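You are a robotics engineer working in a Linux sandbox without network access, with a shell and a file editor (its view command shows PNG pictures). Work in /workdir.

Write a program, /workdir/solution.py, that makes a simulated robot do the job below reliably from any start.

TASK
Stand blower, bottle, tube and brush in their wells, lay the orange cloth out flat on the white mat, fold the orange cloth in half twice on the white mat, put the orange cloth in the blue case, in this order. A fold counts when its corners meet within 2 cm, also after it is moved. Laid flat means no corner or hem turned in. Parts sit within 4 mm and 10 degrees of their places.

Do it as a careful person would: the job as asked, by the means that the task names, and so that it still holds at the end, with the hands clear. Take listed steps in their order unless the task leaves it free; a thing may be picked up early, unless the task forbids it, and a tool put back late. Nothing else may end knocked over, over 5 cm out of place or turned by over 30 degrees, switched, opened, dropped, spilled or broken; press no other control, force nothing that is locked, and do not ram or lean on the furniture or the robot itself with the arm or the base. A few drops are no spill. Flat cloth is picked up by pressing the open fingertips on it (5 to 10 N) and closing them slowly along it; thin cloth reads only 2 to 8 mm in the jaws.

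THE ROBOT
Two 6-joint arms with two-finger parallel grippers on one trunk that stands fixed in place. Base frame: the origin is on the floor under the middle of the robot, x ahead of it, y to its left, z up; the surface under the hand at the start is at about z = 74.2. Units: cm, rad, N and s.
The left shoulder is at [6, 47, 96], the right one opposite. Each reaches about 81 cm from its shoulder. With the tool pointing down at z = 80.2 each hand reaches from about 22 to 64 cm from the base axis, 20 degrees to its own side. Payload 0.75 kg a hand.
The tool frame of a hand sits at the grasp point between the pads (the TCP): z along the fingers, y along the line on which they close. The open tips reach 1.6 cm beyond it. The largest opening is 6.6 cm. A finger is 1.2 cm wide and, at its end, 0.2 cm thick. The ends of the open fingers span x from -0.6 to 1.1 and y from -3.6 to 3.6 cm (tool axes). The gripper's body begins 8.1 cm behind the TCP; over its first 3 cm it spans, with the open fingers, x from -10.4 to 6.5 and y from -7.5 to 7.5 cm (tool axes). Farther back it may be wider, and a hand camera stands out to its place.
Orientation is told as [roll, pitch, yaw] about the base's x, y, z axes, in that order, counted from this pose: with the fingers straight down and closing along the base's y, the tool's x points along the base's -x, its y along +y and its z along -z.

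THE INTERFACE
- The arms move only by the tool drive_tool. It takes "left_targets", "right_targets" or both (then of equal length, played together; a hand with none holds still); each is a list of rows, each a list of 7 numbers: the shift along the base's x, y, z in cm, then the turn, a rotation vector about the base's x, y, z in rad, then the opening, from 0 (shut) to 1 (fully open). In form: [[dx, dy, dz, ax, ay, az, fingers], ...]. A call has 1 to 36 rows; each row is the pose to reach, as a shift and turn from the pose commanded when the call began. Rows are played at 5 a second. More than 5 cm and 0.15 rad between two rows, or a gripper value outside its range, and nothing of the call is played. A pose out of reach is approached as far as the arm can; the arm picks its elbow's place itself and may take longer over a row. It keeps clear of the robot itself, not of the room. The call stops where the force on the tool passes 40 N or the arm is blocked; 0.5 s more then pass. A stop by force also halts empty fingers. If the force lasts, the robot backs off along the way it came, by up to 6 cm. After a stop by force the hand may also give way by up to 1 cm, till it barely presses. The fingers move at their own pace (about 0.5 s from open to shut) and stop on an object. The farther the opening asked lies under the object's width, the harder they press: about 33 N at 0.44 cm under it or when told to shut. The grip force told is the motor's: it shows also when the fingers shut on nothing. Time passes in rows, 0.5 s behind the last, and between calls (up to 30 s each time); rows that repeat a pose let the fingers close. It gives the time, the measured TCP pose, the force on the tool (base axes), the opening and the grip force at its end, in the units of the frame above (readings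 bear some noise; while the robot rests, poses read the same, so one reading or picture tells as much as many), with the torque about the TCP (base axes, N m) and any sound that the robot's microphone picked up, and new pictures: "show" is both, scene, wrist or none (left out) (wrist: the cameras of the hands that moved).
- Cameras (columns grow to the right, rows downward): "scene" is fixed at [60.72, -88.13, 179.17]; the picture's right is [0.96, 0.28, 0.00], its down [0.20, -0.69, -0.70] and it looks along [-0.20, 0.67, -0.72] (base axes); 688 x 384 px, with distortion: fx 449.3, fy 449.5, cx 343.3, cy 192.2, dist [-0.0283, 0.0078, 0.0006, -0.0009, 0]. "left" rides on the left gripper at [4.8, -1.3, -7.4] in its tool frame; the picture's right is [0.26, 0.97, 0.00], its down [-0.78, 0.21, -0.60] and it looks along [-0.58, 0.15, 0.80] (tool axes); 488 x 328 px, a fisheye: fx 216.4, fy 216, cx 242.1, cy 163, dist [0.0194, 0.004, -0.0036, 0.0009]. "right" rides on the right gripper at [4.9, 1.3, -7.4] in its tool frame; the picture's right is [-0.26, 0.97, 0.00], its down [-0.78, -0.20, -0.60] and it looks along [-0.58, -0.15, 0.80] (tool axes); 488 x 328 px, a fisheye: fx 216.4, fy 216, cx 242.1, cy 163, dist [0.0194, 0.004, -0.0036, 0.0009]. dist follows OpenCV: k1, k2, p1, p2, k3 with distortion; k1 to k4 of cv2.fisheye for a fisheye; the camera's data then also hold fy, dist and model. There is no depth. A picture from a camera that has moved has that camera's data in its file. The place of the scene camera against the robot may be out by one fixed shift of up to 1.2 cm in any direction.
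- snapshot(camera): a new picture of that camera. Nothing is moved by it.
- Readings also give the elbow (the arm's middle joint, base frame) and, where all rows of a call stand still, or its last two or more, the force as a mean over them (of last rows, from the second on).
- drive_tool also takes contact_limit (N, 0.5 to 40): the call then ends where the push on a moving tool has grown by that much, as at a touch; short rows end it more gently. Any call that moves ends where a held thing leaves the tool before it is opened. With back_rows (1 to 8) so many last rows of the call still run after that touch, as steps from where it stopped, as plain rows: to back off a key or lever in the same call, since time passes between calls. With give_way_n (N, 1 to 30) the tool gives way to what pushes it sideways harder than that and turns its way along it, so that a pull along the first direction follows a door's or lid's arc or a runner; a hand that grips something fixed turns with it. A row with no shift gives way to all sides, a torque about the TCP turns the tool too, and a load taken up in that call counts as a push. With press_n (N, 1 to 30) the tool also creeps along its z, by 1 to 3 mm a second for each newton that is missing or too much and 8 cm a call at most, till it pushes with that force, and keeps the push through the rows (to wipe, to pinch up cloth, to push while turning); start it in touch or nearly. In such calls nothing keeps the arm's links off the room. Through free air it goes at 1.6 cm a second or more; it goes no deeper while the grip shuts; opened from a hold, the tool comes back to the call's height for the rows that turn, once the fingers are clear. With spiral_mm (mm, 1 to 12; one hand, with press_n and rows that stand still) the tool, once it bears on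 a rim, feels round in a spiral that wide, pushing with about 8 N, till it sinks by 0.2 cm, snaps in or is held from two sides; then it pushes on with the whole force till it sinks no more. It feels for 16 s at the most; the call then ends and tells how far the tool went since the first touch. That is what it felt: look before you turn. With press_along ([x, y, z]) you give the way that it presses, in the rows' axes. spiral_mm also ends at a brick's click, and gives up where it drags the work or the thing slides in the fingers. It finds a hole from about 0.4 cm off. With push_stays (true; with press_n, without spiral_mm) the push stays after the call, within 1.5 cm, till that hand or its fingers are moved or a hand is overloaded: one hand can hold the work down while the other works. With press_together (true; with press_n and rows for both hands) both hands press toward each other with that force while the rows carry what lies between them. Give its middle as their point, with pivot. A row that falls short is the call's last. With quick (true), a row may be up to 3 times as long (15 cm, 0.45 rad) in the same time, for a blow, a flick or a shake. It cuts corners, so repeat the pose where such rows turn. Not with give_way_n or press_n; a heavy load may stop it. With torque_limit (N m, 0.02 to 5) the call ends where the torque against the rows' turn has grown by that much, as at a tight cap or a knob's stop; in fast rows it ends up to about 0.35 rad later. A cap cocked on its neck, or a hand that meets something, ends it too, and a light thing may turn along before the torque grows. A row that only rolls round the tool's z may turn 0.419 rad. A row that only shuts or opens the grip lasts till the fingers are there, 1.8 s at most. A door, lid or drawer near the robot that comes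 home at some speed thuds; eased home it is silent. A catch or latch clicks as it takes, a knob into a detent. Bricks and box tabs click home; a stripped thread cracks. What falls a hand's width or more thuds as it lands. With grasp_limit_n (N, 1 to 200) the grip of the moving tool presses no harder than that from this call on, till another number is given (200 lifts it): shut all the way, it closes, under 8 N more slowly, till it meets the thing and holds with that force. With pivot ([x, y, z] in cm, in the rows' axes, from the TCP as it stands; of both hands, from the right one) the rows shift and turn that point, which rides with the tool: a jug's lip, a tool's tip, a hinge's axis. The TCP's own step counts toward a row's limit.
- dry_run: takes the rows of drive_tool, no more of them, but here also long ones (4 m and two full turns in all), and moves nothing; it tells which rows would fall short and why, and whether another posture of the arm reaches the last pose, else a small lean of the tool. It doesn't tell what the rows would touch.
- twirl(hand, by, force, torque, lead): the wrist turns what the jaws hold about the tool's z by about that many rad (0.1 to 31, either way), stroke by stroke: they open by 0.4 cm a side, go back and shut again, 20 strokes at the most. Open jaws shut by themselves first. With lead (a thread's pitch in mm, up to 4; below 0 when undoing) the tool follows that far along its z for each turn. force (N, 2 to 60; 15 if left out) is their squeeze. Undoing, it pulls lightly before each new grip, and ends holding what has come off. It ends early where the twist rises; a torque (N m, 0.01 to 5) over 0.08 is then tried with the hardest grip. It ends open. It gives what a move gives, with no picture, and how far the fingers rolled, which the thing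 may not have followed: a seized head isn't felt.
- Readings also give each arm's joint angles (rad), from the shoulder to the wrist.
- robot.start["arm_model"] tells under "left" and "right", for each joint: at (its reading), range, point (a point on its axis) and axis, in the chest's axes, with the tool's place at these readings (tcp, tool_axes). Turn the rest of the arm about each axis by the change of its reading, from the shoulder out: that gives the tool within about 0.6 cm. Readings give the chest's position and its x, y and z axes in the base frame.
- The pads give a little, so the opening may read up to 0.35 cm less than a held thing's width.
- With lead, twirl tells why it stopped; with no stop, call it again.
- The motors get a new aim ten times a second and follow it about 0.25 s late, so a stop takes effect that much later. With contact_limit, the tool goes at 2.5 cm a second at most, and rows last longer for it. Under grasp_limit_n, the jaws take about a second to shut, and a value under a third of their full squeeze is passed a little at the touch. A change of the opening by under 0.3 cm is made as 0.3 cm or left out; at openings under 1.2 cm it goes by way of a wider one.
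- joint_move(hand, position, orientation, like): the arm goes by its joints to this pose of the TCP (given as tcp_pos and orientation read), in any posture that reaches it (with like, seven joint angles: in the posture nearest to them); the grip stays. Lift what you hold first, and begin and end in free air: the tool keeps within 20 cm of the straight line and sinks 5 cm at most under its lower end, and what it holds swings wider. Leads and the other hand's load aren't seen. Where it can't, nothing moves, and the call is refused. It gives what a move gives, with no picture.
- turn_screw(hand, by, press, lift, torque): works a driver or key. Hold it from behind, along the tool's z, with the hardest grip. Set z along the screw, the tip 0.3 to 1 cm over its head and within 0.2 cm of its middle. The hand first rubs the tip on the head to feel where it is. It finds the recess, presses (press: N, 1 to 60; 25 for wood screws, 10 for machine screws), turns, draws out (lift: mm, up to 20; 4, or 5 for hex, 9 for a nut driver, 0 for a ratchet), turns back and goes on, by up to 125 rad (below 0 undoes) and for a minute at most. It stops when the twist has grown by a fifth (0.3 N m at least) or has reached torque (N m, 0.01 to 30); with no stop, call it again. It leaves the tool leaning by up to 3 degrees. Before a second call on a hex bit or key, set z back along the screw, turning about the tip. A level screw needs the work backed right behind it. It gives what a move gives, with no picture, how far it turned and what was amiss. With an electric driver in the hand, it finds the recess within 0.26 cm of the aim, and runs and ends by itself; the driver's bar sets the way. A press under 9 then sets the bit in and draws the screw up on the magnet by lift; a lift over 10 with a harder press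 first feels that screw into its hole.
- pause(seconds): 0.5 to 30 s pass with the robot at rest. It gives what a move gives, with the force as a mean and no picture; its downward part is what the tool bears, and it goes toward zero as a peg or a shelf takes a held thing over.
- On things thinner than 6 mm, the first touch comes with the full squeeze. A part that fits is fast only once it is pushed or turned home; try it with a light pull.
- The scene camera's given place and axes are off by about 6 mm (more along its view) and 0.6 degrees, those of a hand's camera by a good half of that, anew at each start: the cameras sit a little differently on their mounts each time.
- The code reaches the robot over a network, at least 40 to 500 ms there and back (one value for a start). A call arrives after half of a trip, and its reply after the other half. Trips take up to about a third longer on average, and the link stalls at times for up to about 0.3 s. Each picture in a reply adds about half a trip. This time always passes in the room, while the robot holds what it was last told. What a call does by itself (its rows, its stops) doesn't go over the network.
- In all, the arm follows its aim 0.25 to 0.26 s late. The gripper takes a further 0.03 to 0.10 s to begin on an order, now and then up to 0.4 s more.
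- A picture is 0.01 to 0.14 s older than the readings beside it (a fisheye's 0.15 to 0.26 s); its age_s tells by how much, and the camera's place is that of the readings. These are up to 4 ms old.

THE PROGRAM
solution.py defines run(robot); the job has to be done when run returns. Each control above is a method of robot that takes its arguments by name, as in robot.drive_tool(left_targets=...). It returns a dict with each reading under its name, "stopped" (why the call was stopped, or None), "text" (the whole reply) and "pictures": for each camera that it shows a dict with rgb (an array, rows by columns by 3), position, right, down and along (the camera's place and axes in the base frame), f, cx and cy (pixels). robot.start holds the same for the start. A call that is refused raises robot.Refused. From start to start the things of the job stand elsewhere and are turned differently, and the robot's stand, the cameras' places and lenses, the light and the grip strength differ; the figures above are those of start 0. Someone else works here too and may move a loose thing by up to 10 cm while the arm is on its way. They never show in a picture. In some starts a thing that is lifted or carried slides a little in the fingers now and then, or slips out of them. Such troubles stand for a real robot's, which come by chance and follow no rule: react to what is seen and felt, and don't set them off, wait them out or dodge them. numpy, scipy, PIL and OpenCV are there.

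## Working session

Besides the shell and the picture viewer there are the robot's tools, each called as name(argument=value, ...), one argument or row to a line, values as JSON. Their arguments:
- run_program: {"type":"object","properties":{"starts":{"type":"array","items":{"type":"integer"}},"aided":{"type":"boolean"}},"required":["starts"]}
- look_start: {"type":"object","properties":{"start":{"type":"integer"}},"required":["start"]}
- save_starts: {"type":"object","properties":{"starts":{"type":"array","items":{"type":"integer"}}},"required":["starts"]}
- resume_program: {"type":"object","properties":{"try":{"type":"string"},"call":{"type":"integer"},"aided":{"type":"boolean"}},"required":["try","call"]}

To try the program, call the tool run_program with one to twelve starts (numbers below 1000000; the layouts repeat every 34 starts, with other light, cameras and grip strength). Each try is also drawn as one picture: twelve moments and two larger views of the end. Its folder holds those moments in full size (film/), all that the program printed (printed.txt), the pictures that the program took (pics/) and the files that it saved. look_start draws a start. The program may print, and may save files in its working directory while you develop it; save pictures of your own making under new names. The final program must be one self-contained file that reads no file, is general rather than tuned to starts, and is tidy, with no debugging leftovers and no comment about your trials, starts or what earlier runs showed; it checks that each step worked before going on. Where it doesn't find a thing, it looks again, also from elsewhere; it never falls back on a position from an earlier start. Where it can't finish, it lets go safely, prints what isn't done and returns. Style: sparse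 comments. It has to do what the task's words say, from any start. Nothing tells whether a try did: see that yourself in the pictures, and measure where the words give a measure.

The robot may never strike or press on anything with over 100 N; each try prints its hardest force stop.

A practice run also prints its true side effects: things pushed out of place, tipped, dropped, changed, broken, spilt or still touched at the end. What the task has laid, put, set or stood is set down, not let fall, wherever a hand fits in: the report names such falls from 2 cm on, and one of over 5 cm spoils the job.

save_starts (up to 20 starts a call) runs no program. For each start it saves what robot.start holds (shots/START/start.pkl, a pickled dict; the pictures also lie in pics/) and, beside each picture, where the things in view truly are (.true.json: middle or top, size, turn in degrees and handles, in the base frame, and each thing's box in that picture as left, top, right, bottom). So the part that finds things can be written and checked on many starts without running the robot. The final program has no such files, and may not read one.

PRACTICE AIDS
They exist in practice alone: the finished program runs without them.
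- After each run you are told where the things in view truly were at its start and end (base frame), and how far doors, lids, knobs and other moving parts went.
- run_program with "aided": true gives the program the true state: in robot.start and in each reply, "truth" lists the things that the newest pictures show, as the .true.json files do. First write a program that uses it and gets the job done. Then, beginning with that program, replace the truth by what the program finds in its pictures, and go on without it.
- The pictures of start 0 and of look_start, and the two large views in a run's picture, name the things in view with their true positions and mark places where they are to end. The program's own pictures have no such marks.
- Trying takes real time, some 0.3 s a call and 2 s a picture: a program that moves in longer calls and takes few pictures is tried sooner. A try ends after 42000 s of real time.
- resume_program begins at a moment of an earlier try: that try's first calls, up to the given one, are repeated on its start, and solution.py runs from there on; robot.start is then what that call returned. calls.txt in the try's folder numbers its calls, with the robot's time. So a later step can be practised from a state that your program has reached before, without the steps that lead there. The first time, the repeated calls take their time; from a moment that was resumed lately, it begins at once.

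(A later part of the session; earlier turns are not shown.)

View /workdir/v/a.png

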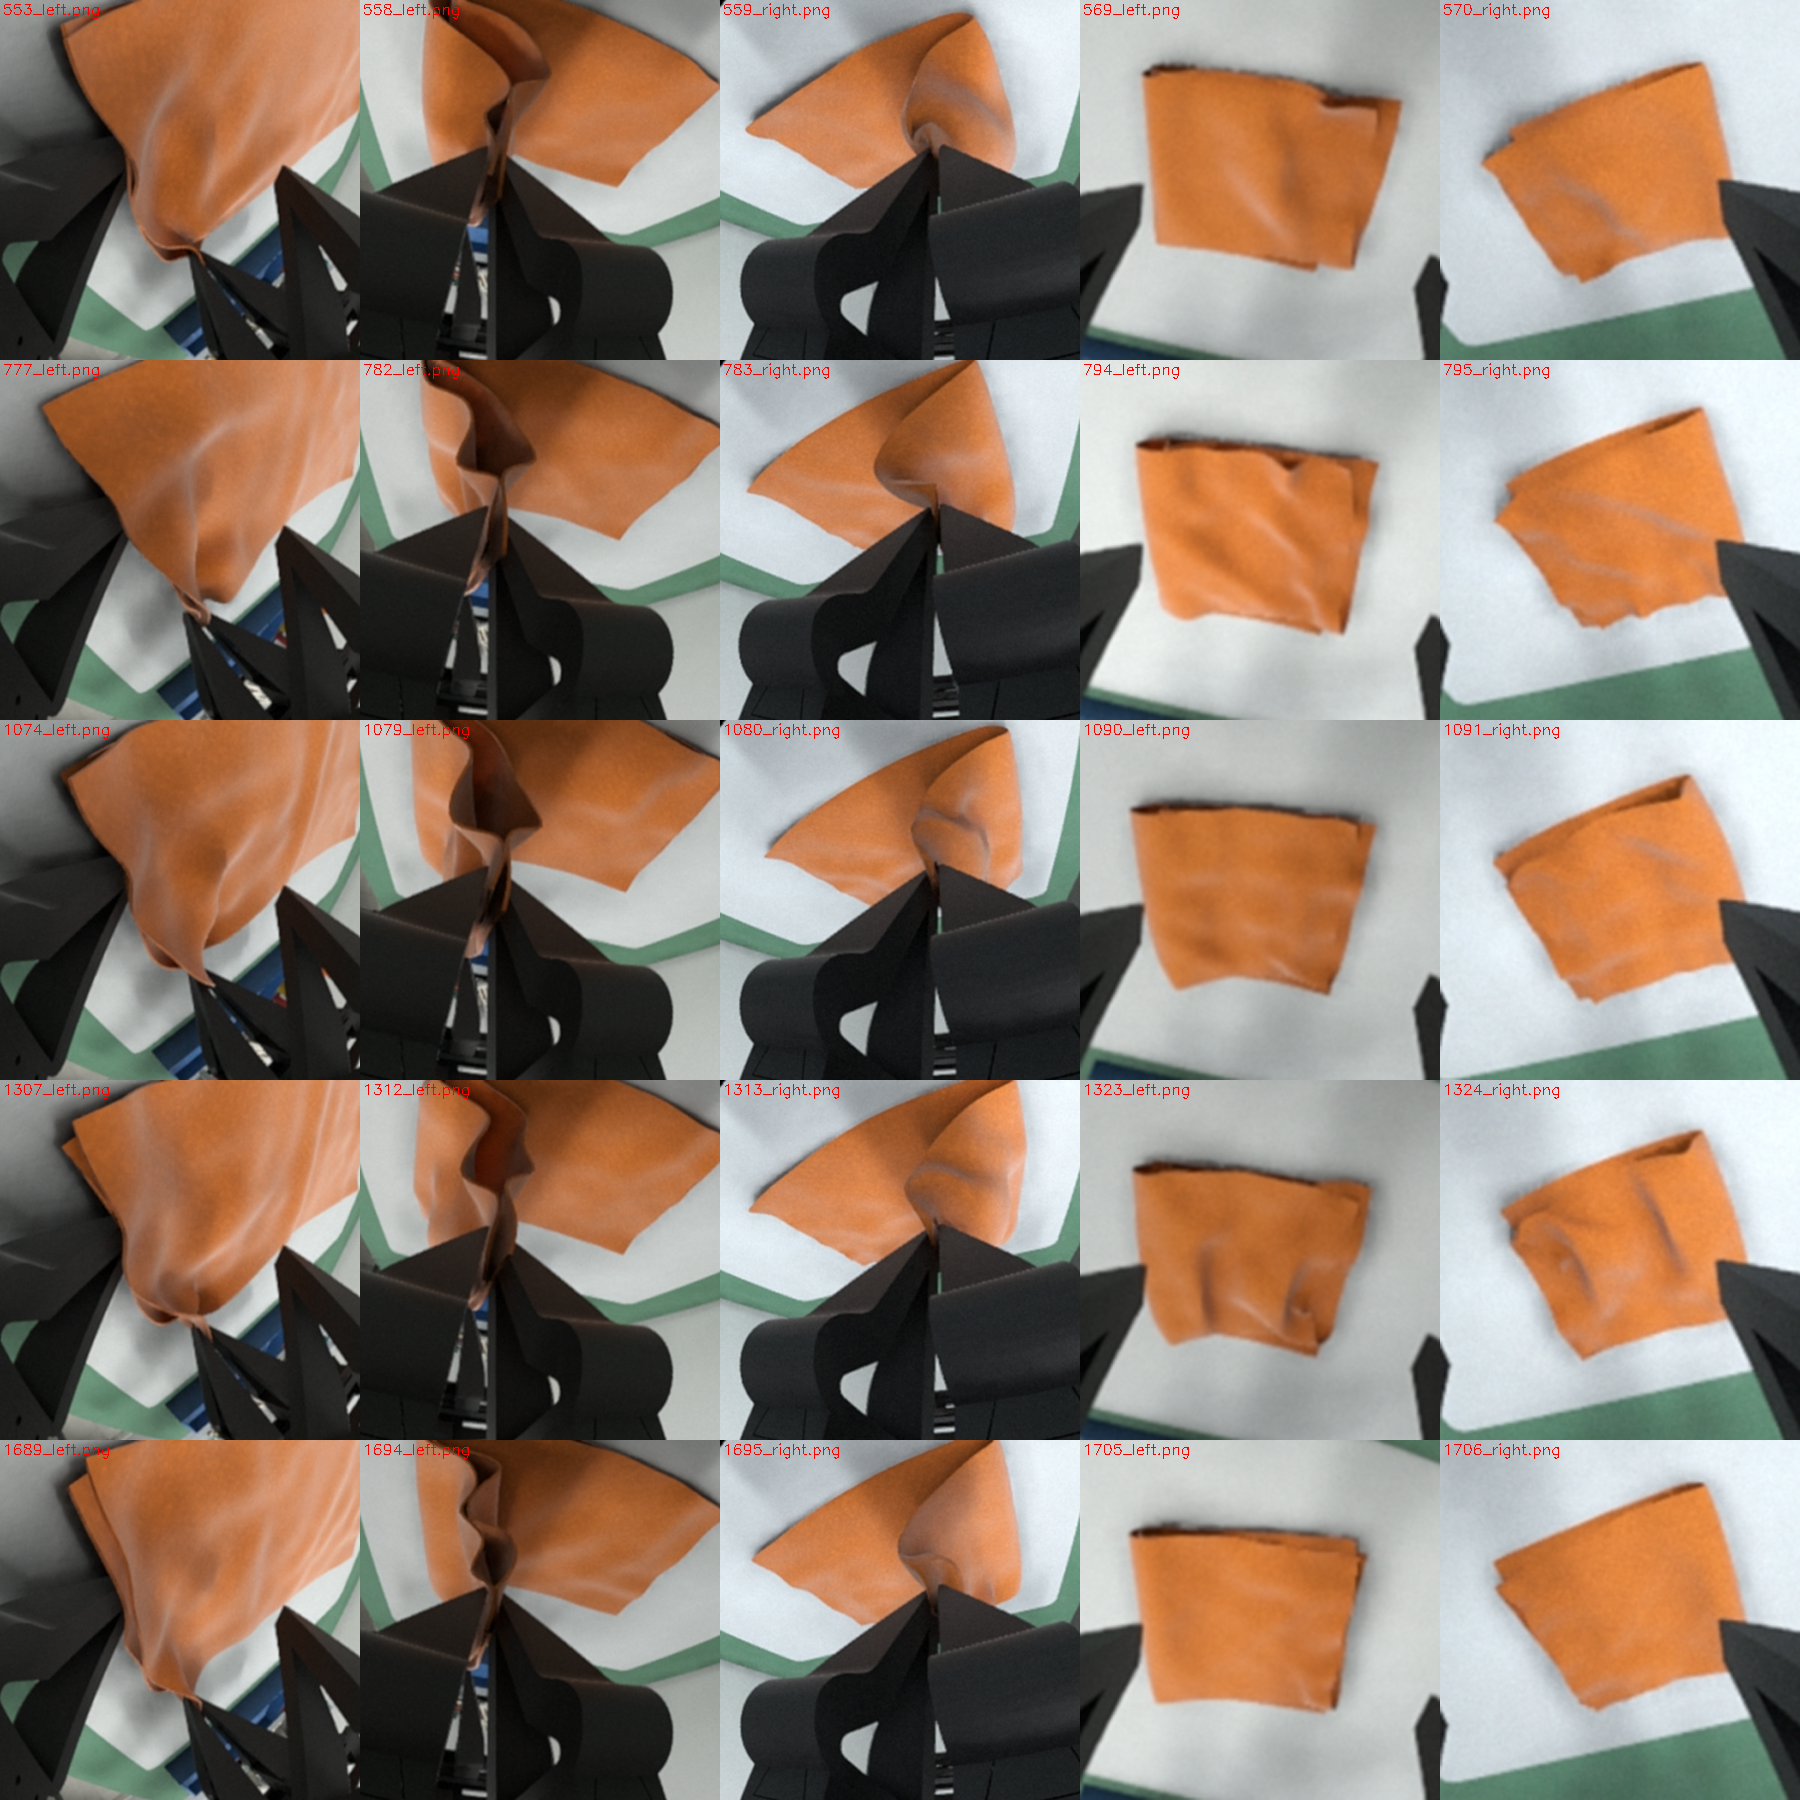

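View /workdir/v/b.png

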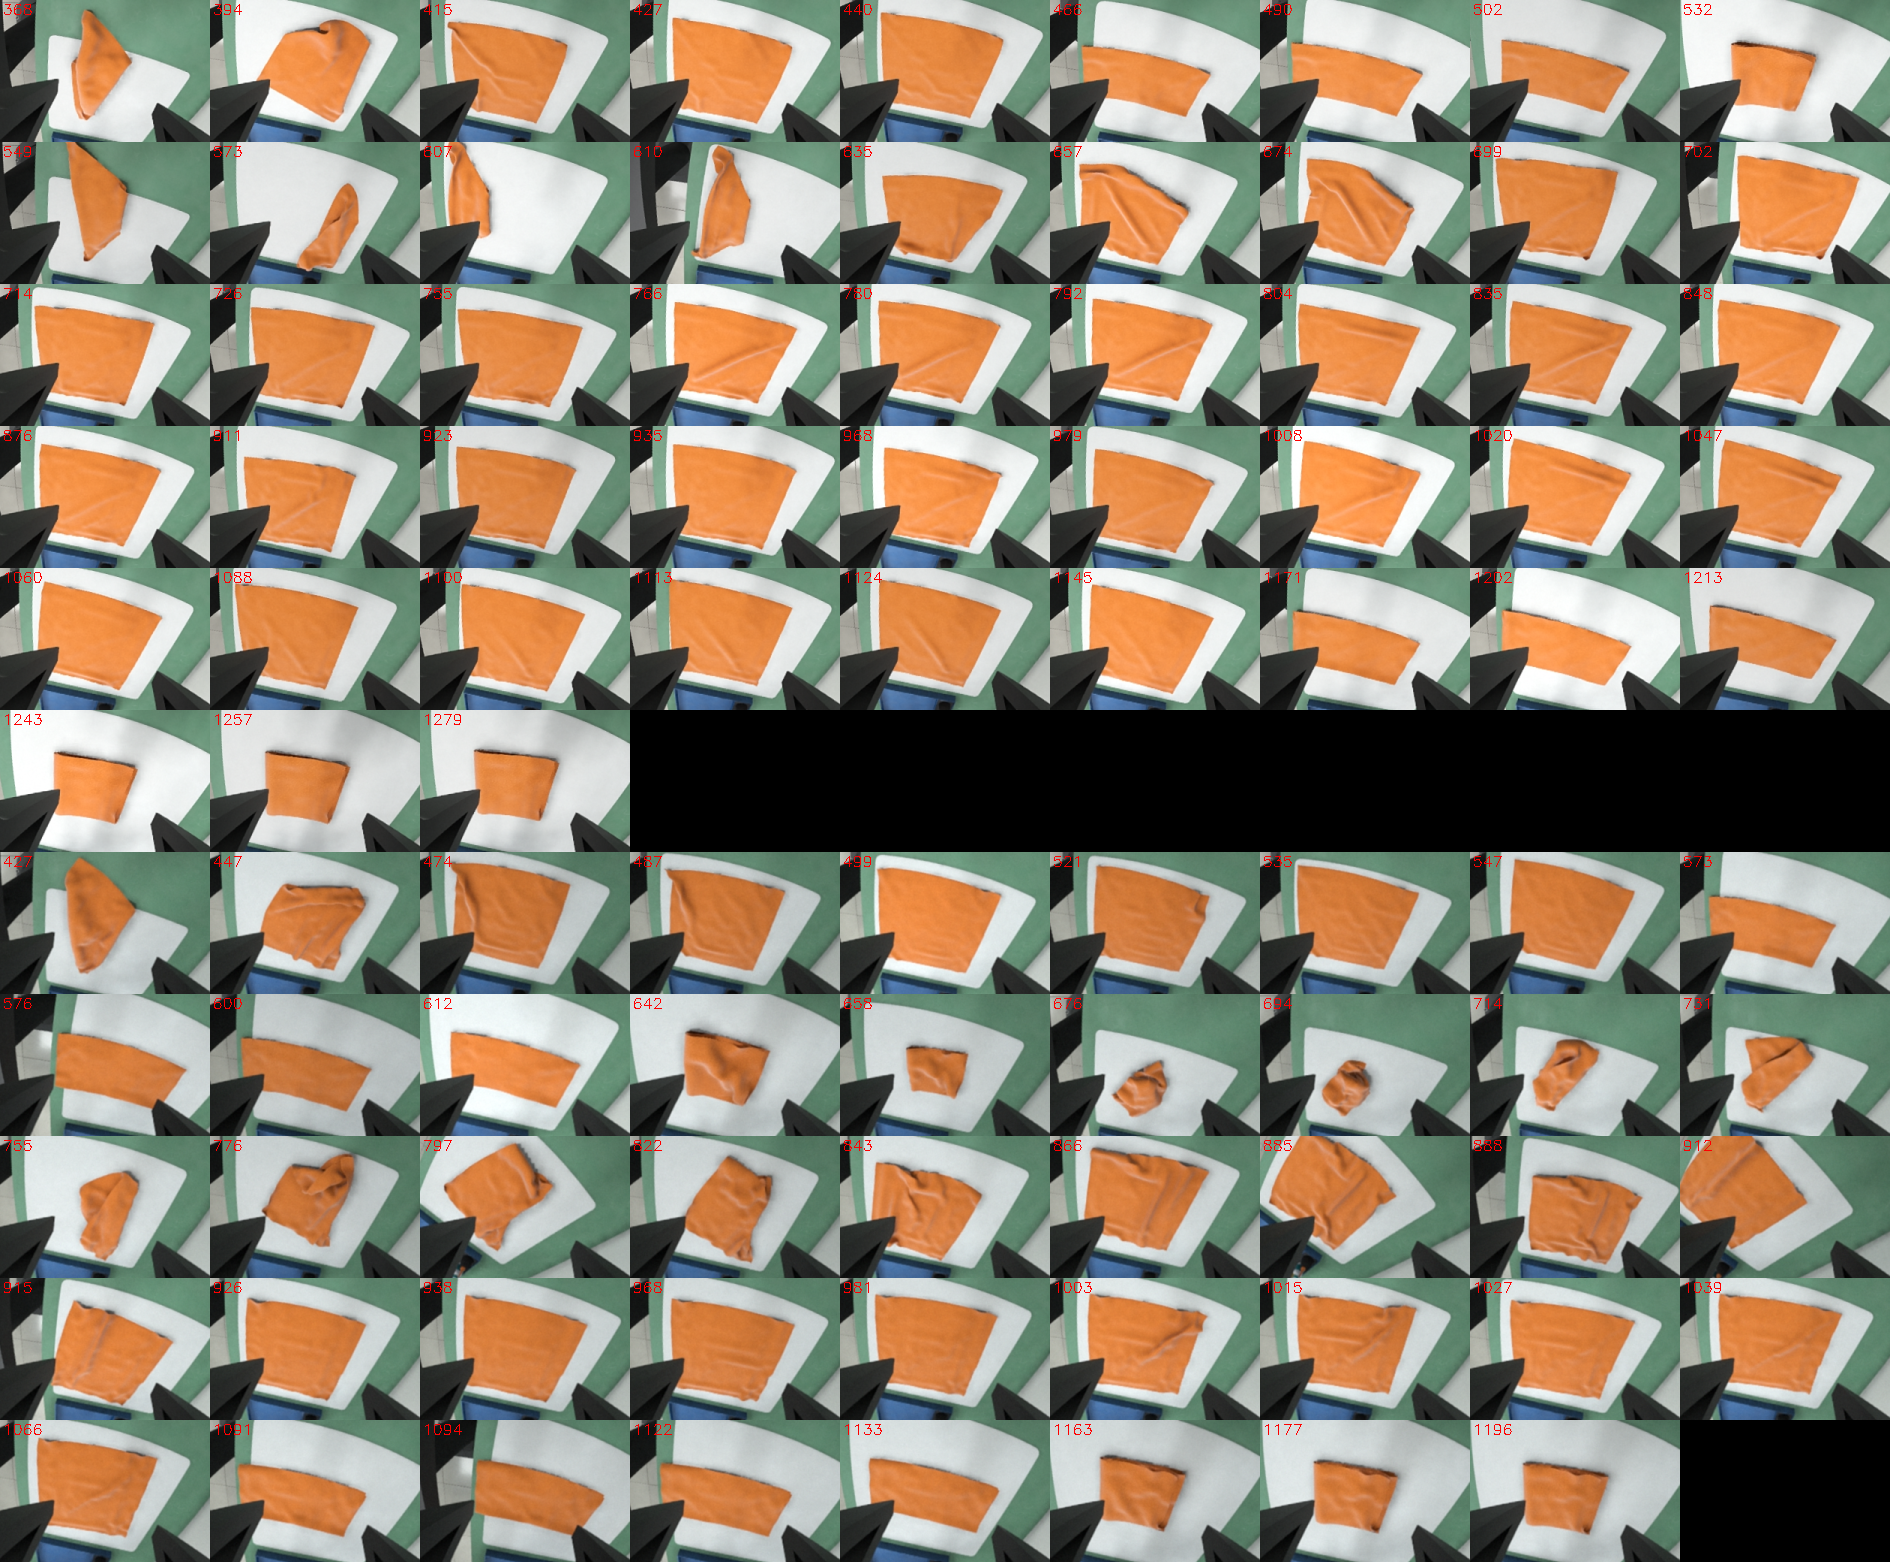

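```bash
cd /workdir && cat z9.py; timeout 550 python3 z9.py 27 28 2>&1 | tail -60; grep -n "def second_fold" -A34 src/g_fold.py | grep "#D"; grep -n "def on_rear_finger" -A10 src/a_core.py;  grep -n "def view" -A12 src/a_core.py
```

```text
from lib import *
import sys,glob,re
np.set_printoptions(precision=2,suppress=True,linewidth=220)
def P(l): return np.array([[float(x) for x in m.split()] for m in re.findall(r'\d:\(([^)]*)\)',l)])
def H(l): return [np.array([float(x) for x in m.split()]) for m in re.findall(r'[RL] \(([^)]*)\)',l)]
rows=[]
for d in sorted(sum([glob.glob(f'runs/{a}*') for a in sys.argv[1:]],[])):
    L=open(d+'/log.txt').read().split('\n')
    for i,l in enumerate(L):
        if l.startswith('  FOLDED'):
            g=lambda t:[x for x in L[:i] if x.startswith(t)][-1]
            sh,dn,fo,pi,mid=g('  shut '),g('  down_'),l,g('  pinched  '),g('  mid  ')
            p=P(sh); k=np.argsort(p[:,0]); n=sorted(k[:2],key=lambda j:P(pi)[j,2]); f=k[2:]
            nt=load(d+'/note%02d'%int(g('SEEN').split()[1])); o=Outline(nt['views'],nt['centre']); h=Folded(o); m=nt['mat']; own=m.local(nt['own']); nl=m.local(h.near_left); fl=m.local(h.far_left)
            seen=[float(x) for x in re.search(r'\[([^\]]*)\]',g('  seen'))[1].split()]
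            Ls,Ld=H(sh)[1],H(dn)[1]
            r=dict(name=d[5:8]+d[14:],out=P(fo)[n,0].mean()-Ld[0],outy=P(fo)[n,1].mean()-Ld[1],dx=P(fo)[n,0].mean()-P(fo)[f,0].max(),dy=P(fo)[n,1].mean()-P(fo)[f,1].max(),est=Ls[0]-nl[0],true0=Ls[0]-own[n,0].mean(),pin=Ls[0]-P(pi)[n,0].mean(),mid=Ls[0]-P(mid)[n,0].mean(),midz=P(mid)[n,2].mean(),
               z0=nt['own'][n,2].mean()-MAT_Z,split=own[n[1],0]-own[n[0],0],up=P(dn)[n,2].mean()-Ld[2],Lz=Ld[2],yaw=h.yaw,hand=Ld[0]-seen[0],seen=seen[0]-P(dn)[f,0].max(),farz=P(dn)[f,2].max(),spread=norm(P(fo)[:,None]-P(fo)).max())
            if r['spread']<6: rows.append(r)
print(' '.join('%6s'%k for k in rows[0]))
for r in sorted(rows,key=lambda r:r['out']): print(' '.join('%6.2f'%v if k!='name' else v for k,v in r.items()))
y=np.array([r['out'] for r in rows]); print('sd',y.std())
for ks in (['est'],['true0'],['pin'],['mid'],['up'],['up','Lz'],['mid','midz'],['yaw'],['est','yaw']):
    X=np.array([[r[k] for k in ks]+[1] for r in rows]); w=np.linalg.lstsq(X,y,rcond=None)[0]; print(ks,w,np.std(X@w-y))
Traceback (most recent call last):
  File "/workdir/z9.py", line 8, in <module>
    L=open(d+'/log.txt').read().split('\n')
      ~~~~^^^^^^^^^^^^^^
FileNotFoundError: [Errno 2] No such file or directory: 'runs/286_start240/log.txt'
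161-        log("  span", span)  #D
162-        tell(self, "back"); held_log(self); near(self, "back", self.left); near(self, "back", self.right)  #D
164-        tell(self, "top_")  #D
167-        log("  seen", self.mat.local(far_left), self.mat.local(far_right))  #D
173-        tell(self, "down_")  #D
175-        tell(self, "FOLDED")  #D
445:    def on_rear_finger(self, point, closing, lean, opening, way):
446-        """As hand, for the tip of the finger that is the hindmost along this way."""
447-        tip = point + opening / 2 * way
448-        for _ in range(3):
449-            R = self.hand(tip, closing, lean)[1]
450-            tip = point + opening / 2 * R[:, 1] * np.sign(R[:, 1] @ way)
451-        return tip - R @ TIP, R
452-
453-    def reach(self, pose):
454-        """How far the wrist lies from the shoulder."""
455-        p, R = pose
471:    def view(self, reading):
472-        view = View(reading["pictures"][self.name])
473-        view.q = np.array(reading[self.name + "_joint angles"])[JOINTS]
474-        view.opening = reading[self.name + "_opening"]
475-        view.white = self.white
476-        p, R = self.nominal(view.q)
477-        if self.mount is None:
478-            self.mount = R.T @ (view.p - p), R.T @ view.R
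479-        view.hidden = self.hidden if view.opening > FULL_OPEN - 0.3 else None
480-        # the camera's given place is finer than the joint readings
481-        _, _, points, axes = self.forward(view.q, np.zeros_like(self.errors))
482-        J = np.vstack([np.cross(axes, view.p - points).T, 20 * axes.T])
483-        miss = np.r_[view.p - p - R @ self.mount[0], 20 * rotvec(view.R @ (R @ self.mount[1]).T)]
```

```bash
cd /workdir && timeout 550 python3 z9.py 27 280 281 282 283 284 285 2>&1 | tail -70
```

```text
  name    out   outy     dx     dy    est  true0    pin    mid   midz     z0  split     up     Lz    yaw   hand   seen   farz spread
284204   2.25   2.85  -0.65   0.65   1.97   1.20   1.45   0.90   1.55   0.65   1.20   0.95   1.90  -0.07  -3.32   0.42   0.40   1.39
285218   2.45   2.50  -0.95   0.10   2.32   1.70   1.70   1.50   0.85   0.15   1.00   1.00   2.10  -0.01  -3.57   0.17   0.20   1.08
285215   2.50   3.10  -0.90   0.70   1.93   1.35   1.60   1.40   1.00   0.35   0.70   1.10   1.80  -0.06  -3.67   0.27   0.60   1.64
284203   2.60   2.85  -0.40   0.45   2.22   1.65   1.85   1.70   1.15   0.25   1.10   1.30   1.90  -0.01  -3.12   0.12   0.10   3.01
284202   2.60   2.70  -0.80   0.30   2.18   1.75   2.15   1.80   0.95   0.45   0.70   1.30   2.00  -0.02  -3.18  -0.22   0.20   1.14
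285223   2.65   1.75   0.05  -0.85   1.90   0.70   1.15   0.60   0.95   0.70  -1.20   0.55   1.90  -0.03  -3.34   0.74   0.70   1.33
284202   2.75   2.15  -0.15  -0.25   1.90   1.45   1.75   1.15   1.50   0.60   0.90   1.35   1.80  -0.06  -2.79  -0.11   0.40   2.60
284205   2.75   2.00  -0.15  -0.40   2.28   1.85   2.25   1.90   0.90   0.20   0.90   1.75   1.90  -0.03  -2.94   0.04   0.30   0.87
285222   2.85   2.45  -0.45  -0.55   2.01   1.65   1.80   1.20   1.35   0.55   0.50   1.45   2.10  -0.04  -3.28  -0.02   0.10   1.73
284200   2.90   2.80   0.20   0.10   1.77   1.60   2.05   1.80   1.10   0.55   0.00   1.80   2.00  -0.06  -2.85   0.25   0.70   1.41
285219   2.95   2.45  -0.45   0.05   1.88   1.45   2.35   1.80   1.40   0.40   0.50   2.15   1.90  -0.09  -3.65   0.25   0.70   2.26
284208   3.00   1.60  -0.70  -0.40   2.22   1.85   1.75   1.65   0.35   0.35   0.90   1.50   1.80  -0.04  -3.44  -0.06   0.50   1.58
285219   3.00   2.60  -0.50  -0.10   2.13   1.85   2.95   2.55   1.65   0.25   0.10   2.85   1.80  -0.01  -3.52   0.02   0.70   2.56
284200   3.00   2.30   0.00  -0.50   2.02   1.65   2.05   1.55   1.10   0.25   0.30   1.60   2.10  -0.00  -2.94  -0.06   0.30   2.05
285221   3.10   2.60  -0.50  -0.10   2.00   1.70   2.05   1.65   1.20   0.30   0.00   1.85   2.00  -0.02  -3.25  -0.35   0.10   1.75
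285216   3.15   2.20  -0.45  -0.10   1.96   1.55   1.90   1.55   0.85   0.20   0.70   1.75   1.80  -0.04  -3.44  -0.06   0.20   2.61
285219   3.20   2.35  -0.40  -0.15   1.95   1.55   1.90   1.50   0.55   0.30  -0.50   1.30   2.10  -0.02  -3.26  -0.44   1.20   2.16
285217   3.25   2.15   0.35  -0.55   2.17   2.00   2.20   1.65   1.45   0.55   0.40   1.45   1.90  -0.02  -3.53   0.63   1.00   0.95
285220   3.25   2.70   0.35  -0.30   2.17   1.85   2.10   1.65   1.10   0.65   0.30   1.55   2.20  -0.04  -3.22   0.32   0.20   1.56
284207   3.30   1.95   0.60  -0.45   2.08   1.80   2.35   1.95   1.25   0.10   0.20   1.90   2.10  -0.02  -3.05   0.25   0.30   1.81
284211   3.35   1.50   0.45  -1.10   1.88   1.40   2.30   1.80   1.40   0.15   0.80   2.20   2.00  -0.02  -3.00   0.10   0.30   1.91
285212   3.35   2.70   0.45  -0.20   2.14   1.90   2.45   1.50   1.85   0.35   0.20   1.85   1.80   0.03  -3.00   0.10   0.20   1.14
284206   3.40   2.95   0.10   0.45   1.94   1.65   2.30   1.80   0.60   0.15  -0.50   2.35   1.80   0.04  -2.83  -0.47   0.30   1.90
284204   3.55   3.60   0.95   0.00   2.37   2.10   3.35   2.15   2.00   0.25   0.40   2.55   2.20   0.01  -2.33  -0.27   0.50   2.60
284209   3.85   2.00   0.95  -0.50   1.86   1.60   1.85   1.40   1.35   0.40   0.00   1.85   2.00   0.01  -3.00   0.30   1.00   1.64
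284206   3.95   2.85   0.45   0.95   1.93   1.75   2.40   1.85   2.00   0.45   0.70   2.65   1.80  -0.04  -3.30  -0.20   0.60   3.26
284201   4.00   2.25   1.20  -0.75   1.92   1.60   2.20   1.50   2.10   0.55   0.20   1.55   2.20  -0.06  -2.90   0.10   0.80   1.78
284206   4.10   2.30   0.70   0.00   1.89   1.50   2.45   1.40   2.25   0.35   1.00   2.80   1.80  -0.04  -3.03  -0.37   0.20   1.10
285214   4.25   1.65   1.15  -0.85   2.32   2.05   2.95   2.45   1.90   0.15   0.30   2.55   1.90   0.00  -3.39   0.29   0.70   1.98
284208   4.30   2.05   1.50  -0.55   2.10   1.80   2.65   2.25   1.25   0.30   0.60   2.50   1.80  -0.08  -2.94   0.14   0.60   2.20
284206   5.40   3.10   2.10   0.40   1.94   1.95   2.80   2.00   2.35   0.25  -0.10   2.90   2.10   0.01  -2.78  -0.52   0.30   3.54
sd 0.65980162881434
['est'] [-0.45  4.18] 0.6559799342199235
['true0'] [1.04 1.53] 0.5972729404971941
['pin'] [0.91 1.29] 0.5104863404376049
['mid'] [0.74 2.03] 0.5910483373402018
['up'] [0.82 1.78] 0.4430975611366939
['up', 'Lz'] [ 0.85  1.02 -0.27] 0.42099436320793177
['mid', 'midz'] [0.55 0.73 1.37] 0.4754353689050622
['yaw'] [5.26 3.4 ] 0.6405075148182081
['est', 'yaw'] [-0.94  7.04  5.37] 0.6254634059348092
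```

```bash
cd /workdir && cat > z11.py <<'EOF'
from lib import *
import sys,glob,re
T=[]
for d in sorted(sum([glob.glob(f'runs/{a}*') for a in sys.argv[1:]],[])):
    if not os.path.exists(d+'/log.txt'): continue
    L=open(d+'/log.txt').read().split('\n'); k=None
    for i,l in enumerate(L):
        m=re.match(r'SEEN (\d+) \S+ area (\d+)',l)
        if m: k=int(m[1])
        if l.startswith('STEP') and l.split()[1] in('first_fold','uncurl'):
            n=load(d+'/note%02d'%k); own=n['own']
            if own is None: continue
            own=np.array(own); o=Outline(n['views'],n['centre']); c=o.corners(); dq=o.dents()[0]; dc=-o.depth(c)
            for j in range(4):
                p=own[np.argmin(norm((own-c[j])[:,:2]))]
                T.append((round(dq[j],2),round(dc[j],2),l.split()[1],d[5:]+':%d'%k,j,'in %.1f z %.1f'%((c[j]-p)@unit(c[j]-o.centre),p[2]-MAT_Z)))
T.sort(key=lambda r:max(r[:2]))
for r in T:
    if max(r[:2])>.7: print(*r)
print(len(T))
EOF
timeout 570 python3 z11.py 27 28; sed -n 471,495p src/a_core.py; grep -n "^class View" -A30 src/a_core.py; ls runs/286_start246/pics | head
```

```text
0.71 0.3 uncurl 284_start206:46 1 in -0.1 z 1.0
0.71 0.58 uncurl 285_start213:11 0 in 0.2 z 0.8
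0.71 0.49 uncurl 285_start213:42 1 in 0.1 z 0.6
0.71 0.37 uncurl 285_start213:48 1 in 0.1 z 0.6
0.71 0.72 uncurl 284_start202:45 2 in 0.2 z 1.2
0.72 0.6 first_fold 284_start206:33 2 in -0.1 z 0.1
0.73 0.37 first_fold 283_start123:0 1 in 0.1 z 1.0
0.59 0.73 first_fold 284_start200:27 2 in 0.5 z 0.1
0.73 0.2 first_fold 284_start206:48 1 in -0.2 z 0.9
0.73 0.59 first_fold 285_start219:13 0 in 0.0 z 0.1
0.73 0.54 uncurl 285_start219:27 1 in 0.3 z 1.2
0.73 0.47 first_fold 285_start219:45 2 in 0.3 z 0.4
0.74 0.52 uncurl 285_start213:43 1 in 0.2 z 0.6
0.74 0.55 uncurl 285_start219:26 1 in 0.3 z 1.2
0.76 0.41 uncurl 284_start200:11 2 in 0.0 z 1.1
0.76 0.28 uncurl 284_start206:47 1 in -0.1 z 1.0
0.4 0.76 uncurl 284_start210:12 2 in -0.0 z 0.1
0.76 0.67 uncurl 285_start219:11 0 in 0.1 z 0.1
0.77 0.6 uncurl 284_start206:45 1 in 0.3 z 1.2
0.77 0.55 uncurl 285_start213:48 2 in 0.4 z 1.1
0.77 0.58 uncurl 285_start214:8 2 in 0.3 z 0.1
0.78 0.15 uncurl 284_start203:12 1 in -0.3 z 0.2
0.78 0.37 first_fold 284_start207:7 2 in -0.0 z 0.1
0.78 0.34 first_fold 285_start213:44 1 in -0.0 z 0.6
0.8 0.5 uncurl 272_start123:5 1 in 0.4 z 1.7
0.83 0.41 first_fold 284_start206:48 2 in 0.1 z 1.1
0.83 0.6 uncurl 285_start213:16 1 in 0.5 z 1.3
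0.84 0.71 uncurl 285_start213:62 0 in 0.5 z 0.1
0.84 0.4 uncurl 285_start217:8 3 in 0.2 z 0.2
0.84 0.4 first_fold 285_start217:10 2 in 1.3 z 0.1
0.86 0.54 first_fold 271_start123:8 1 in 0.4 z 1.4
0.86 0.4 first_fold 284_start206:15 1 in -0.1 z 0.1
0.87 0.6 uncurl 285_start213:8 1 in 0.4 z 1.3
0.9 0.18 first_fold 284_start200:13 2 in -0.3 z 0.7
0.91 0.6 uncurl 284_start206:47 2 in 0.4 z 1.4
0.91 0.88 uncurl 285_start216:6 2 in 0.8 z 1.7
0.92 0.63 uncurl 271_start123:7 1 in 0.4 z 1.4
0.92 0.54 uncurl 285_start213:39 2 in 0.4 z 1.3
0.95 0.66 uncurl 271_start123:6 1 in 0.4 z 1.4
0.95 0.63 uncurl 281_start123:6 3 in 0.1 z 0.1
0.95 0.32 uncurl 284_start200:12 2 in -0.1 z 0.5
0.98 0.38 uncurl 281_start123:6 1 in -0.0 z 1.1
0.98 0.63 first_fold 284_start200:30 2 in 0.4 z 0.1
1.01 0.84 uncurl 285_start213:32 1 in 0.5 z 1.3
1.02 0.34 uncurl 284_start200:10 2 in -0.1 z 1.4
0.79 1.02 uncurl 285_start219:41 1 in 1.2 z 1.4
1.03 0.54 first_fold 283_start123:6 3 in 0.1 z 0.1
0.86 1.03 uncurl 284_start200:10 1 in 1.3 z 1.1
1.03 0.31 uncurl 284_start203:8 1 in -0.1 z 0.2
1.05 0.57 uncurl 272_start123:9 1 in 0.4 z 1.7
1.06 0.65 uncurl 285_start213:10 1 in 0.5 z 1.3
1.08 0.73 uncurl 285_start213:32 3 in 0.1 z 0.2
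0.96 1.08 first_fold 285_start223:15 0 in 1.8 z 0.1
1.09 0.64 uncurl 271_start123:5 1 in 0.3 z 1.4
1.09 0.7 first_fold 284_start208:15 1 in 0.4 z 0.1
1.13 0.71 uncurl 285_start213:11 1 in 0.5 z 1.3
1.14 0.37 uncurl 272_start123:11 1 in 0.3 z 1.7
1.14 0.74 first_fold 285_start213:12 1 in 0.6 z 1.3
1.18 0.72 first_fold 283_start123:0 3 in 0.3 z 0.1
1.18 0.65 uncurl 285_start214:6 2 in 1.1 z 0.4
1.01 1.18 uncurl 285_start223:13 0 in 2.0 z 0.1
1.21 0.63 first_fold 285_start216:7 2 in 0.4 z 1.1
1.24 0.96 uncurl 285_start213:31 1 in 0.6 z 1.3
1.25 0.55 uncurl 272_start123:2 1 in 0.3 z 1.7
0.99 1.26 uncurl 285_start223:14 0 in 2.0 z 0.1
1.09 1.27 uncurl 285_start223:12 0 in 2.0 z 0.1
1.31 0.96 uncurl 285_start213:30 1 in 0.5 z 1.3
1.15 1.33 uncurl 284_start203:8 2 in 1.7 z 1.3
1.33 1.17 uncurl 284_start210:32 2 in 2.0 z 0.1
1.38 0.87 uncurl 281_start123:2 1 in 0.6 z 1.6
1.4 1.38 uncurl 284_start210:53 1 in 1.9 z 1.6
1.51 1.34 uncurl 284_start210:40 1 in 2.2 z 0.1
1.55 1.14 uncurl 284_start208:24 2 in 1.2 z 2.4
1.59 0.79 uncurl 281_start123:4 1 in 0.4 z 1.4
1.6 1.32 uncurl 284_start210:31 2 in 2.2 z 0.1
1.67 1.16 uncurl 284_start210:39 1 in 2.2 z 0.1
1.7 0.97 uncurl 285_start213:61 2 in 0.5 z 0.3
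1.91 0.77 uncurl 285_start213:62 2 in 0.3 z 0.1
2.22 1.54 uncurl 284_start202:33 1 in 3.2 z 0.6
2.24 1.59 uncurl 284_start202:32 1 in 3.4 z 0.2
2.45 1.8 uncurl 284_start206:46 2 in 1.9 z 2.2
452
    def view(self, reading):
        view = View(reading["pictures"][self.name])
        view.q = np.array(reading[self.name + "_joint angles"])[JOINTS]
        view.opening = reading[self.name + "_opening"]
        view.white = self.white
        p, R = self.nominal(view.q)
        if self.mount is None:
            self.mount = R.T @ (view.p - p), R.T @ view.R
        view.hidden = self.hidden if view.opening > FULL_OPEN - 0.3 else None
        # the camera's given place is finer than the joint readings
        _, _, points, axes = self.forward(view.q, np.zeros_like(self.errors))
        J = np.vstack([np.cross(axes, view.p - points).T, 20 * axes.T])
        miss = np.r_[view.p - p - R @ self.mount[0], 20 * rotvec(view.R @ (R @ self.mount[1]).T)]
        view.q = view.q + np.linalg.solve(J.T @ J + 25 * np.eye(6), J.T @ miss)
        return self.corrected(view)

    def corrected(self, view, errors=None):
        tool = self.forward(view.q, errors)[:2]
        view = view.placed(*self.camera(*tool, errors))
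        view.tool = tool
        return view

    # -- calibration

    def fit(self, scale):
121:class View:
122-    """A picture with the pose of its camera."""
123-
124-    def __init__(self, picture):
125-        self.rgb = picture["rgb"]
126-        self.p = np.array(picture["position"], float)
127-        self.R = orthonormal(np.array([picture["right"], picture["down"], picture["along"]]).T)
128-        self.f = np.array([picture["f"], picture.get("fy", picture["f"])])
129-        self.c = np.array([picture["cx"], picture["cy"]])
130-        self.dist = np.r_[picture.get("dist", []), np.zeros(5)]
131-        self.fisheye = picture.get("model") == "fisheye"
132-        self.white = np.ones(3)
133-        self.hidden = None
134-
135-    def placed(self, p, R):
136-        view = copy.copy(self)
137-        view.p, view.R = p, R
138-        return view
139-
140-    def project(self, points):
141-        X = (np.asarray(points, float) - self.p) @ self.R
142-        k = self.dist
143-        if self.fisheye:
144-            r = np.hypot(X[..., 0], X[..., 1]) + 1e-9
145-            t = np.minimum(np.arctan2(r, X[..., 2]), 1.6)
146-            bent = t * (1 + t**2 * (k[0] + t**2 * (k[1] + t**2 * (k[2] + t**2 * k[3]))))
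147-            return X[..., :2] * (bent / r)[..., None] * self.f + self.c
148-        depth = np.maximum(X[..., 2], 1.0)
149-        x, y = np.clip(X[..., 0] / depth, -2, 2), np.clip(X[..., 1] / depth, -2, 2)
150-        r2 = x * x + y * y
151-        s = 1 + r2 * (k[0] + r2 * (k[1] + r2 * k[4]))
000_left.json
000_left.png
000_right.json
000_right.png
000_scene.json
000_scene.png
004_left.json
004_left.png
006_left.json
006_left.png
```

```bash
cd /workdir && python3 - <<'EOF'
import cv2,numpy as np,glob
d='runs/286_start246/pics/'
ims=[]
for n,(x,y),h in (('1352',(285,165),30),('1353',(175,45),30),('1355',(244,100),100),('1363',(125,105),30),('1371',(70,150),40),('1429',(130,30),60)):
    im=cv2.copyMakeBorder(cv2.imread(glob.glob(d+n+'*.png')[0]),100,100,100,100,0)[y+100-h:y+100+h,x+100-h:x+100+h]
    im=cv2.resize(im,(400,400),interpolation=cv2.INTER_CUBIC); cv2.putText(im,n,(5,20),0,.6,(255,0,0),2); ims.append(im)
cv2.imwrite('v/a.png',np.vstack([np.hstack(ims[:3]),np.hstack(ims[3:])]))
EOF
```

```text
(no output)
```

View /workdir/v/a.png

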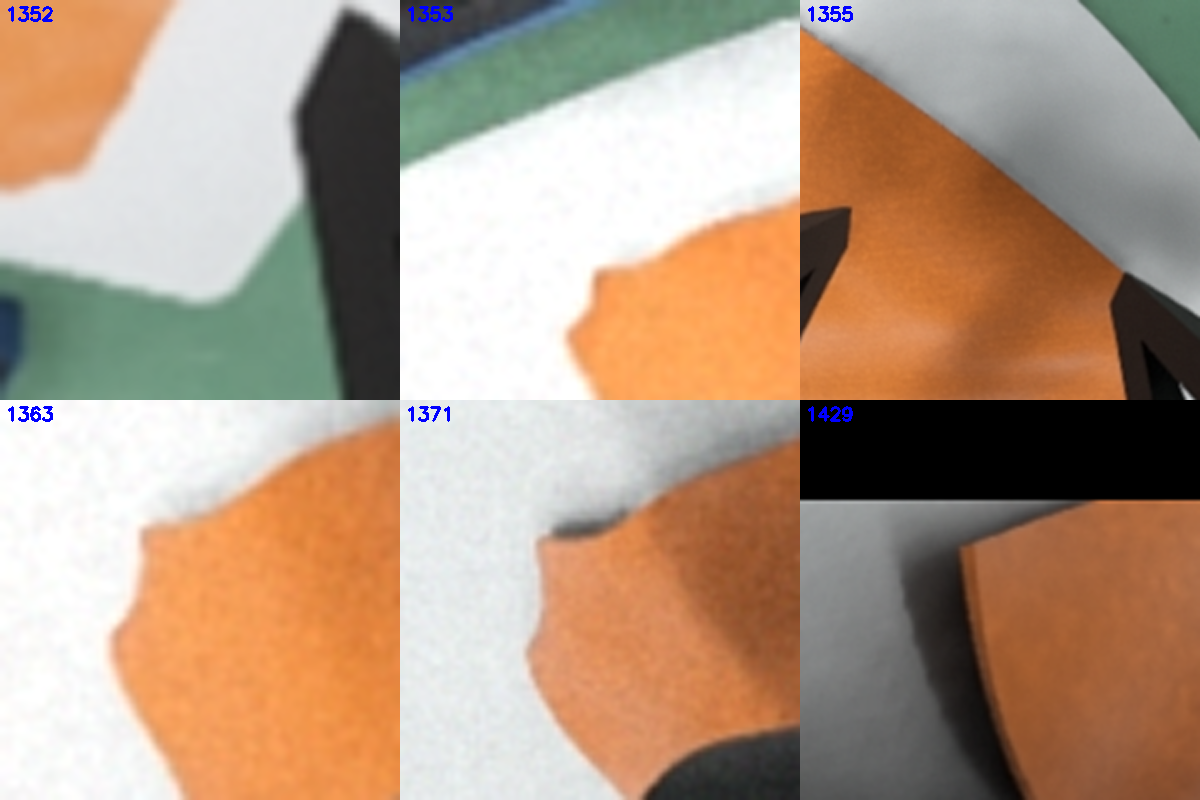

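```bash
cd /workdir && cat > rebuild.py <<'EOF'
import lib,json,glob,sys
from lib import *
lib.log=lambda *a:None
def cell(s): return restore(Job,None,f'runs/288_start{s}/cal')
def view_of(c,d,n,opening=6.6):
    f=glob.glob(f'{d}/pics/{n:03d}_*.png')[0]; arm=c.left if 'left' in f else c.right
    pic={**json.load(open(f[:-3]+'json')),'rgb':cv2.imread(f)[:,:,::-1].copy()}; v=View(pic)
    R=v.R@arm.mount[1].T; p=v.p-R@arm.mount[0]
    q0=arm.inverse(p,R,slack=True)
    if q0 is None: q0=arm.q
    def res(q):
        a,b=arm.nominal(q); return np.r_[a-p,20*rotvec(b@R.T)]
    q=optimize.least_squares(res,q0).x; j=np.zeros(7); j[JOINTS]=q
    return arm.view({'pictures':{arm.name:pic},arm.name+'_joint angles':j,arm.name+'_opening':opening})
if __name__=='__main__':
    for s,ns in ((240,(569,794,1090,1323,1705,1720)),(244,(532,1243,1257)),(245,(642,1163,1177)),(246,(1352,1446,1460))):
        c=cell(s); d=f'runs/286_start{s}'
        for n in ns:
            o=Outline([view_of(c,d,n),view_of(c,d,n+1)],c.mat.centre)
            print(s,n,int(o.area),o.sides(),*o.dents(),-o.depth(o.corners()),o.is_folded(2))
EOF
./build.sh full.py; python3 rebuild.py
```

```text
240 569 227 [15.72 14.21 16.23 14.78] [0.44 1.23 0.34 0.68] 0.9358585438378269 [0.5  0.89 0.31 0.51] False
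240 794 216 [14.91 14.69 14.94 14.64] [0.23 1.84 0.24 0.48] 0.5938806512804529 [0.42 1.62 0.33 0.4 ] False
240 1090 213 [13.88 14.76 15.66 14.65] [0.55 0.56 0.44 0.69] 0.25272257176446183 [0.65 0.5  0.23 0.32] True
240 1323 211 [13.7  14.62 15.68 14.54] [0.42 0.54 0.47 0.69] 0.22494030637419152 [0.55 0.54 0.31 0.4 ] True
240 1705 215 [14.87 15.26 14.51 14.24] [0.49 0.7  0.62 0.22] 0.16181682126870348 [0.57 0.64 0.62 0.52] True
240 1720 215 [14.67 15.36 14.68 14.19] [0.45 0.7  0.67 0.26] 0.20834858808089582 [0.62 0.64 0.67 0.5 ] True
244 532 216 [14.47 14.65 15.59 14.5 ] [0.54 0.33 0.58 0.55] 0.19043926815532827 [0.62 0.44 0.3  0.48] True
244 1243 218 [14.88 14.66 15.05 14.54] [0.44 0.27 0.38 0.24] 0.09224688398468245 [0.39 0.27 0.35 0.32] True
244 1257 217 [14.79 14.71 14.91 14.51] [0.34 0.34 0.32 0.2 ] 0.06913798673708958 [0.39 0.31 0.4  0.28] True
245 642 207 [13.31 14.13 15.8  14.78] [0.29 0.26 0.75 0.71] 0.503713588889686 [0.37 0.49 0.12 0.32] True
245 1163 215 [14.82 14.29 15.19 14.62] [0.44 0.47 0.59 0.41] 0.2197243521822969 [0.31 0.48 0.49 0.43] True
245 1177 214 [14.73 14.36 15.12 14.61] [0.38 0.45 0.68 0.35] 0.2447761939015124 [0.27 0.45 0.56 0.4 ] True
246 1352 832 [29.05 28.66 29.03 28.71] [0.14 1.15 0.1  0.25] 0.22095108032226562 [0.07 1.1  0.17 0.37] False
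246 1446 210 [14.65 14.27 14.74 14.5 ] [0.37 0.16 0.37 0.37] 0.1579476017858179 [0.38 0.26 0.45 0.4 ] True
246 1460 211 [14.47 14.44 14.81 14.5 ] [0.28 0.2  0.37 0.29] 0.1544497033421962 [0.3  0.29 0.47 0.28] True
```

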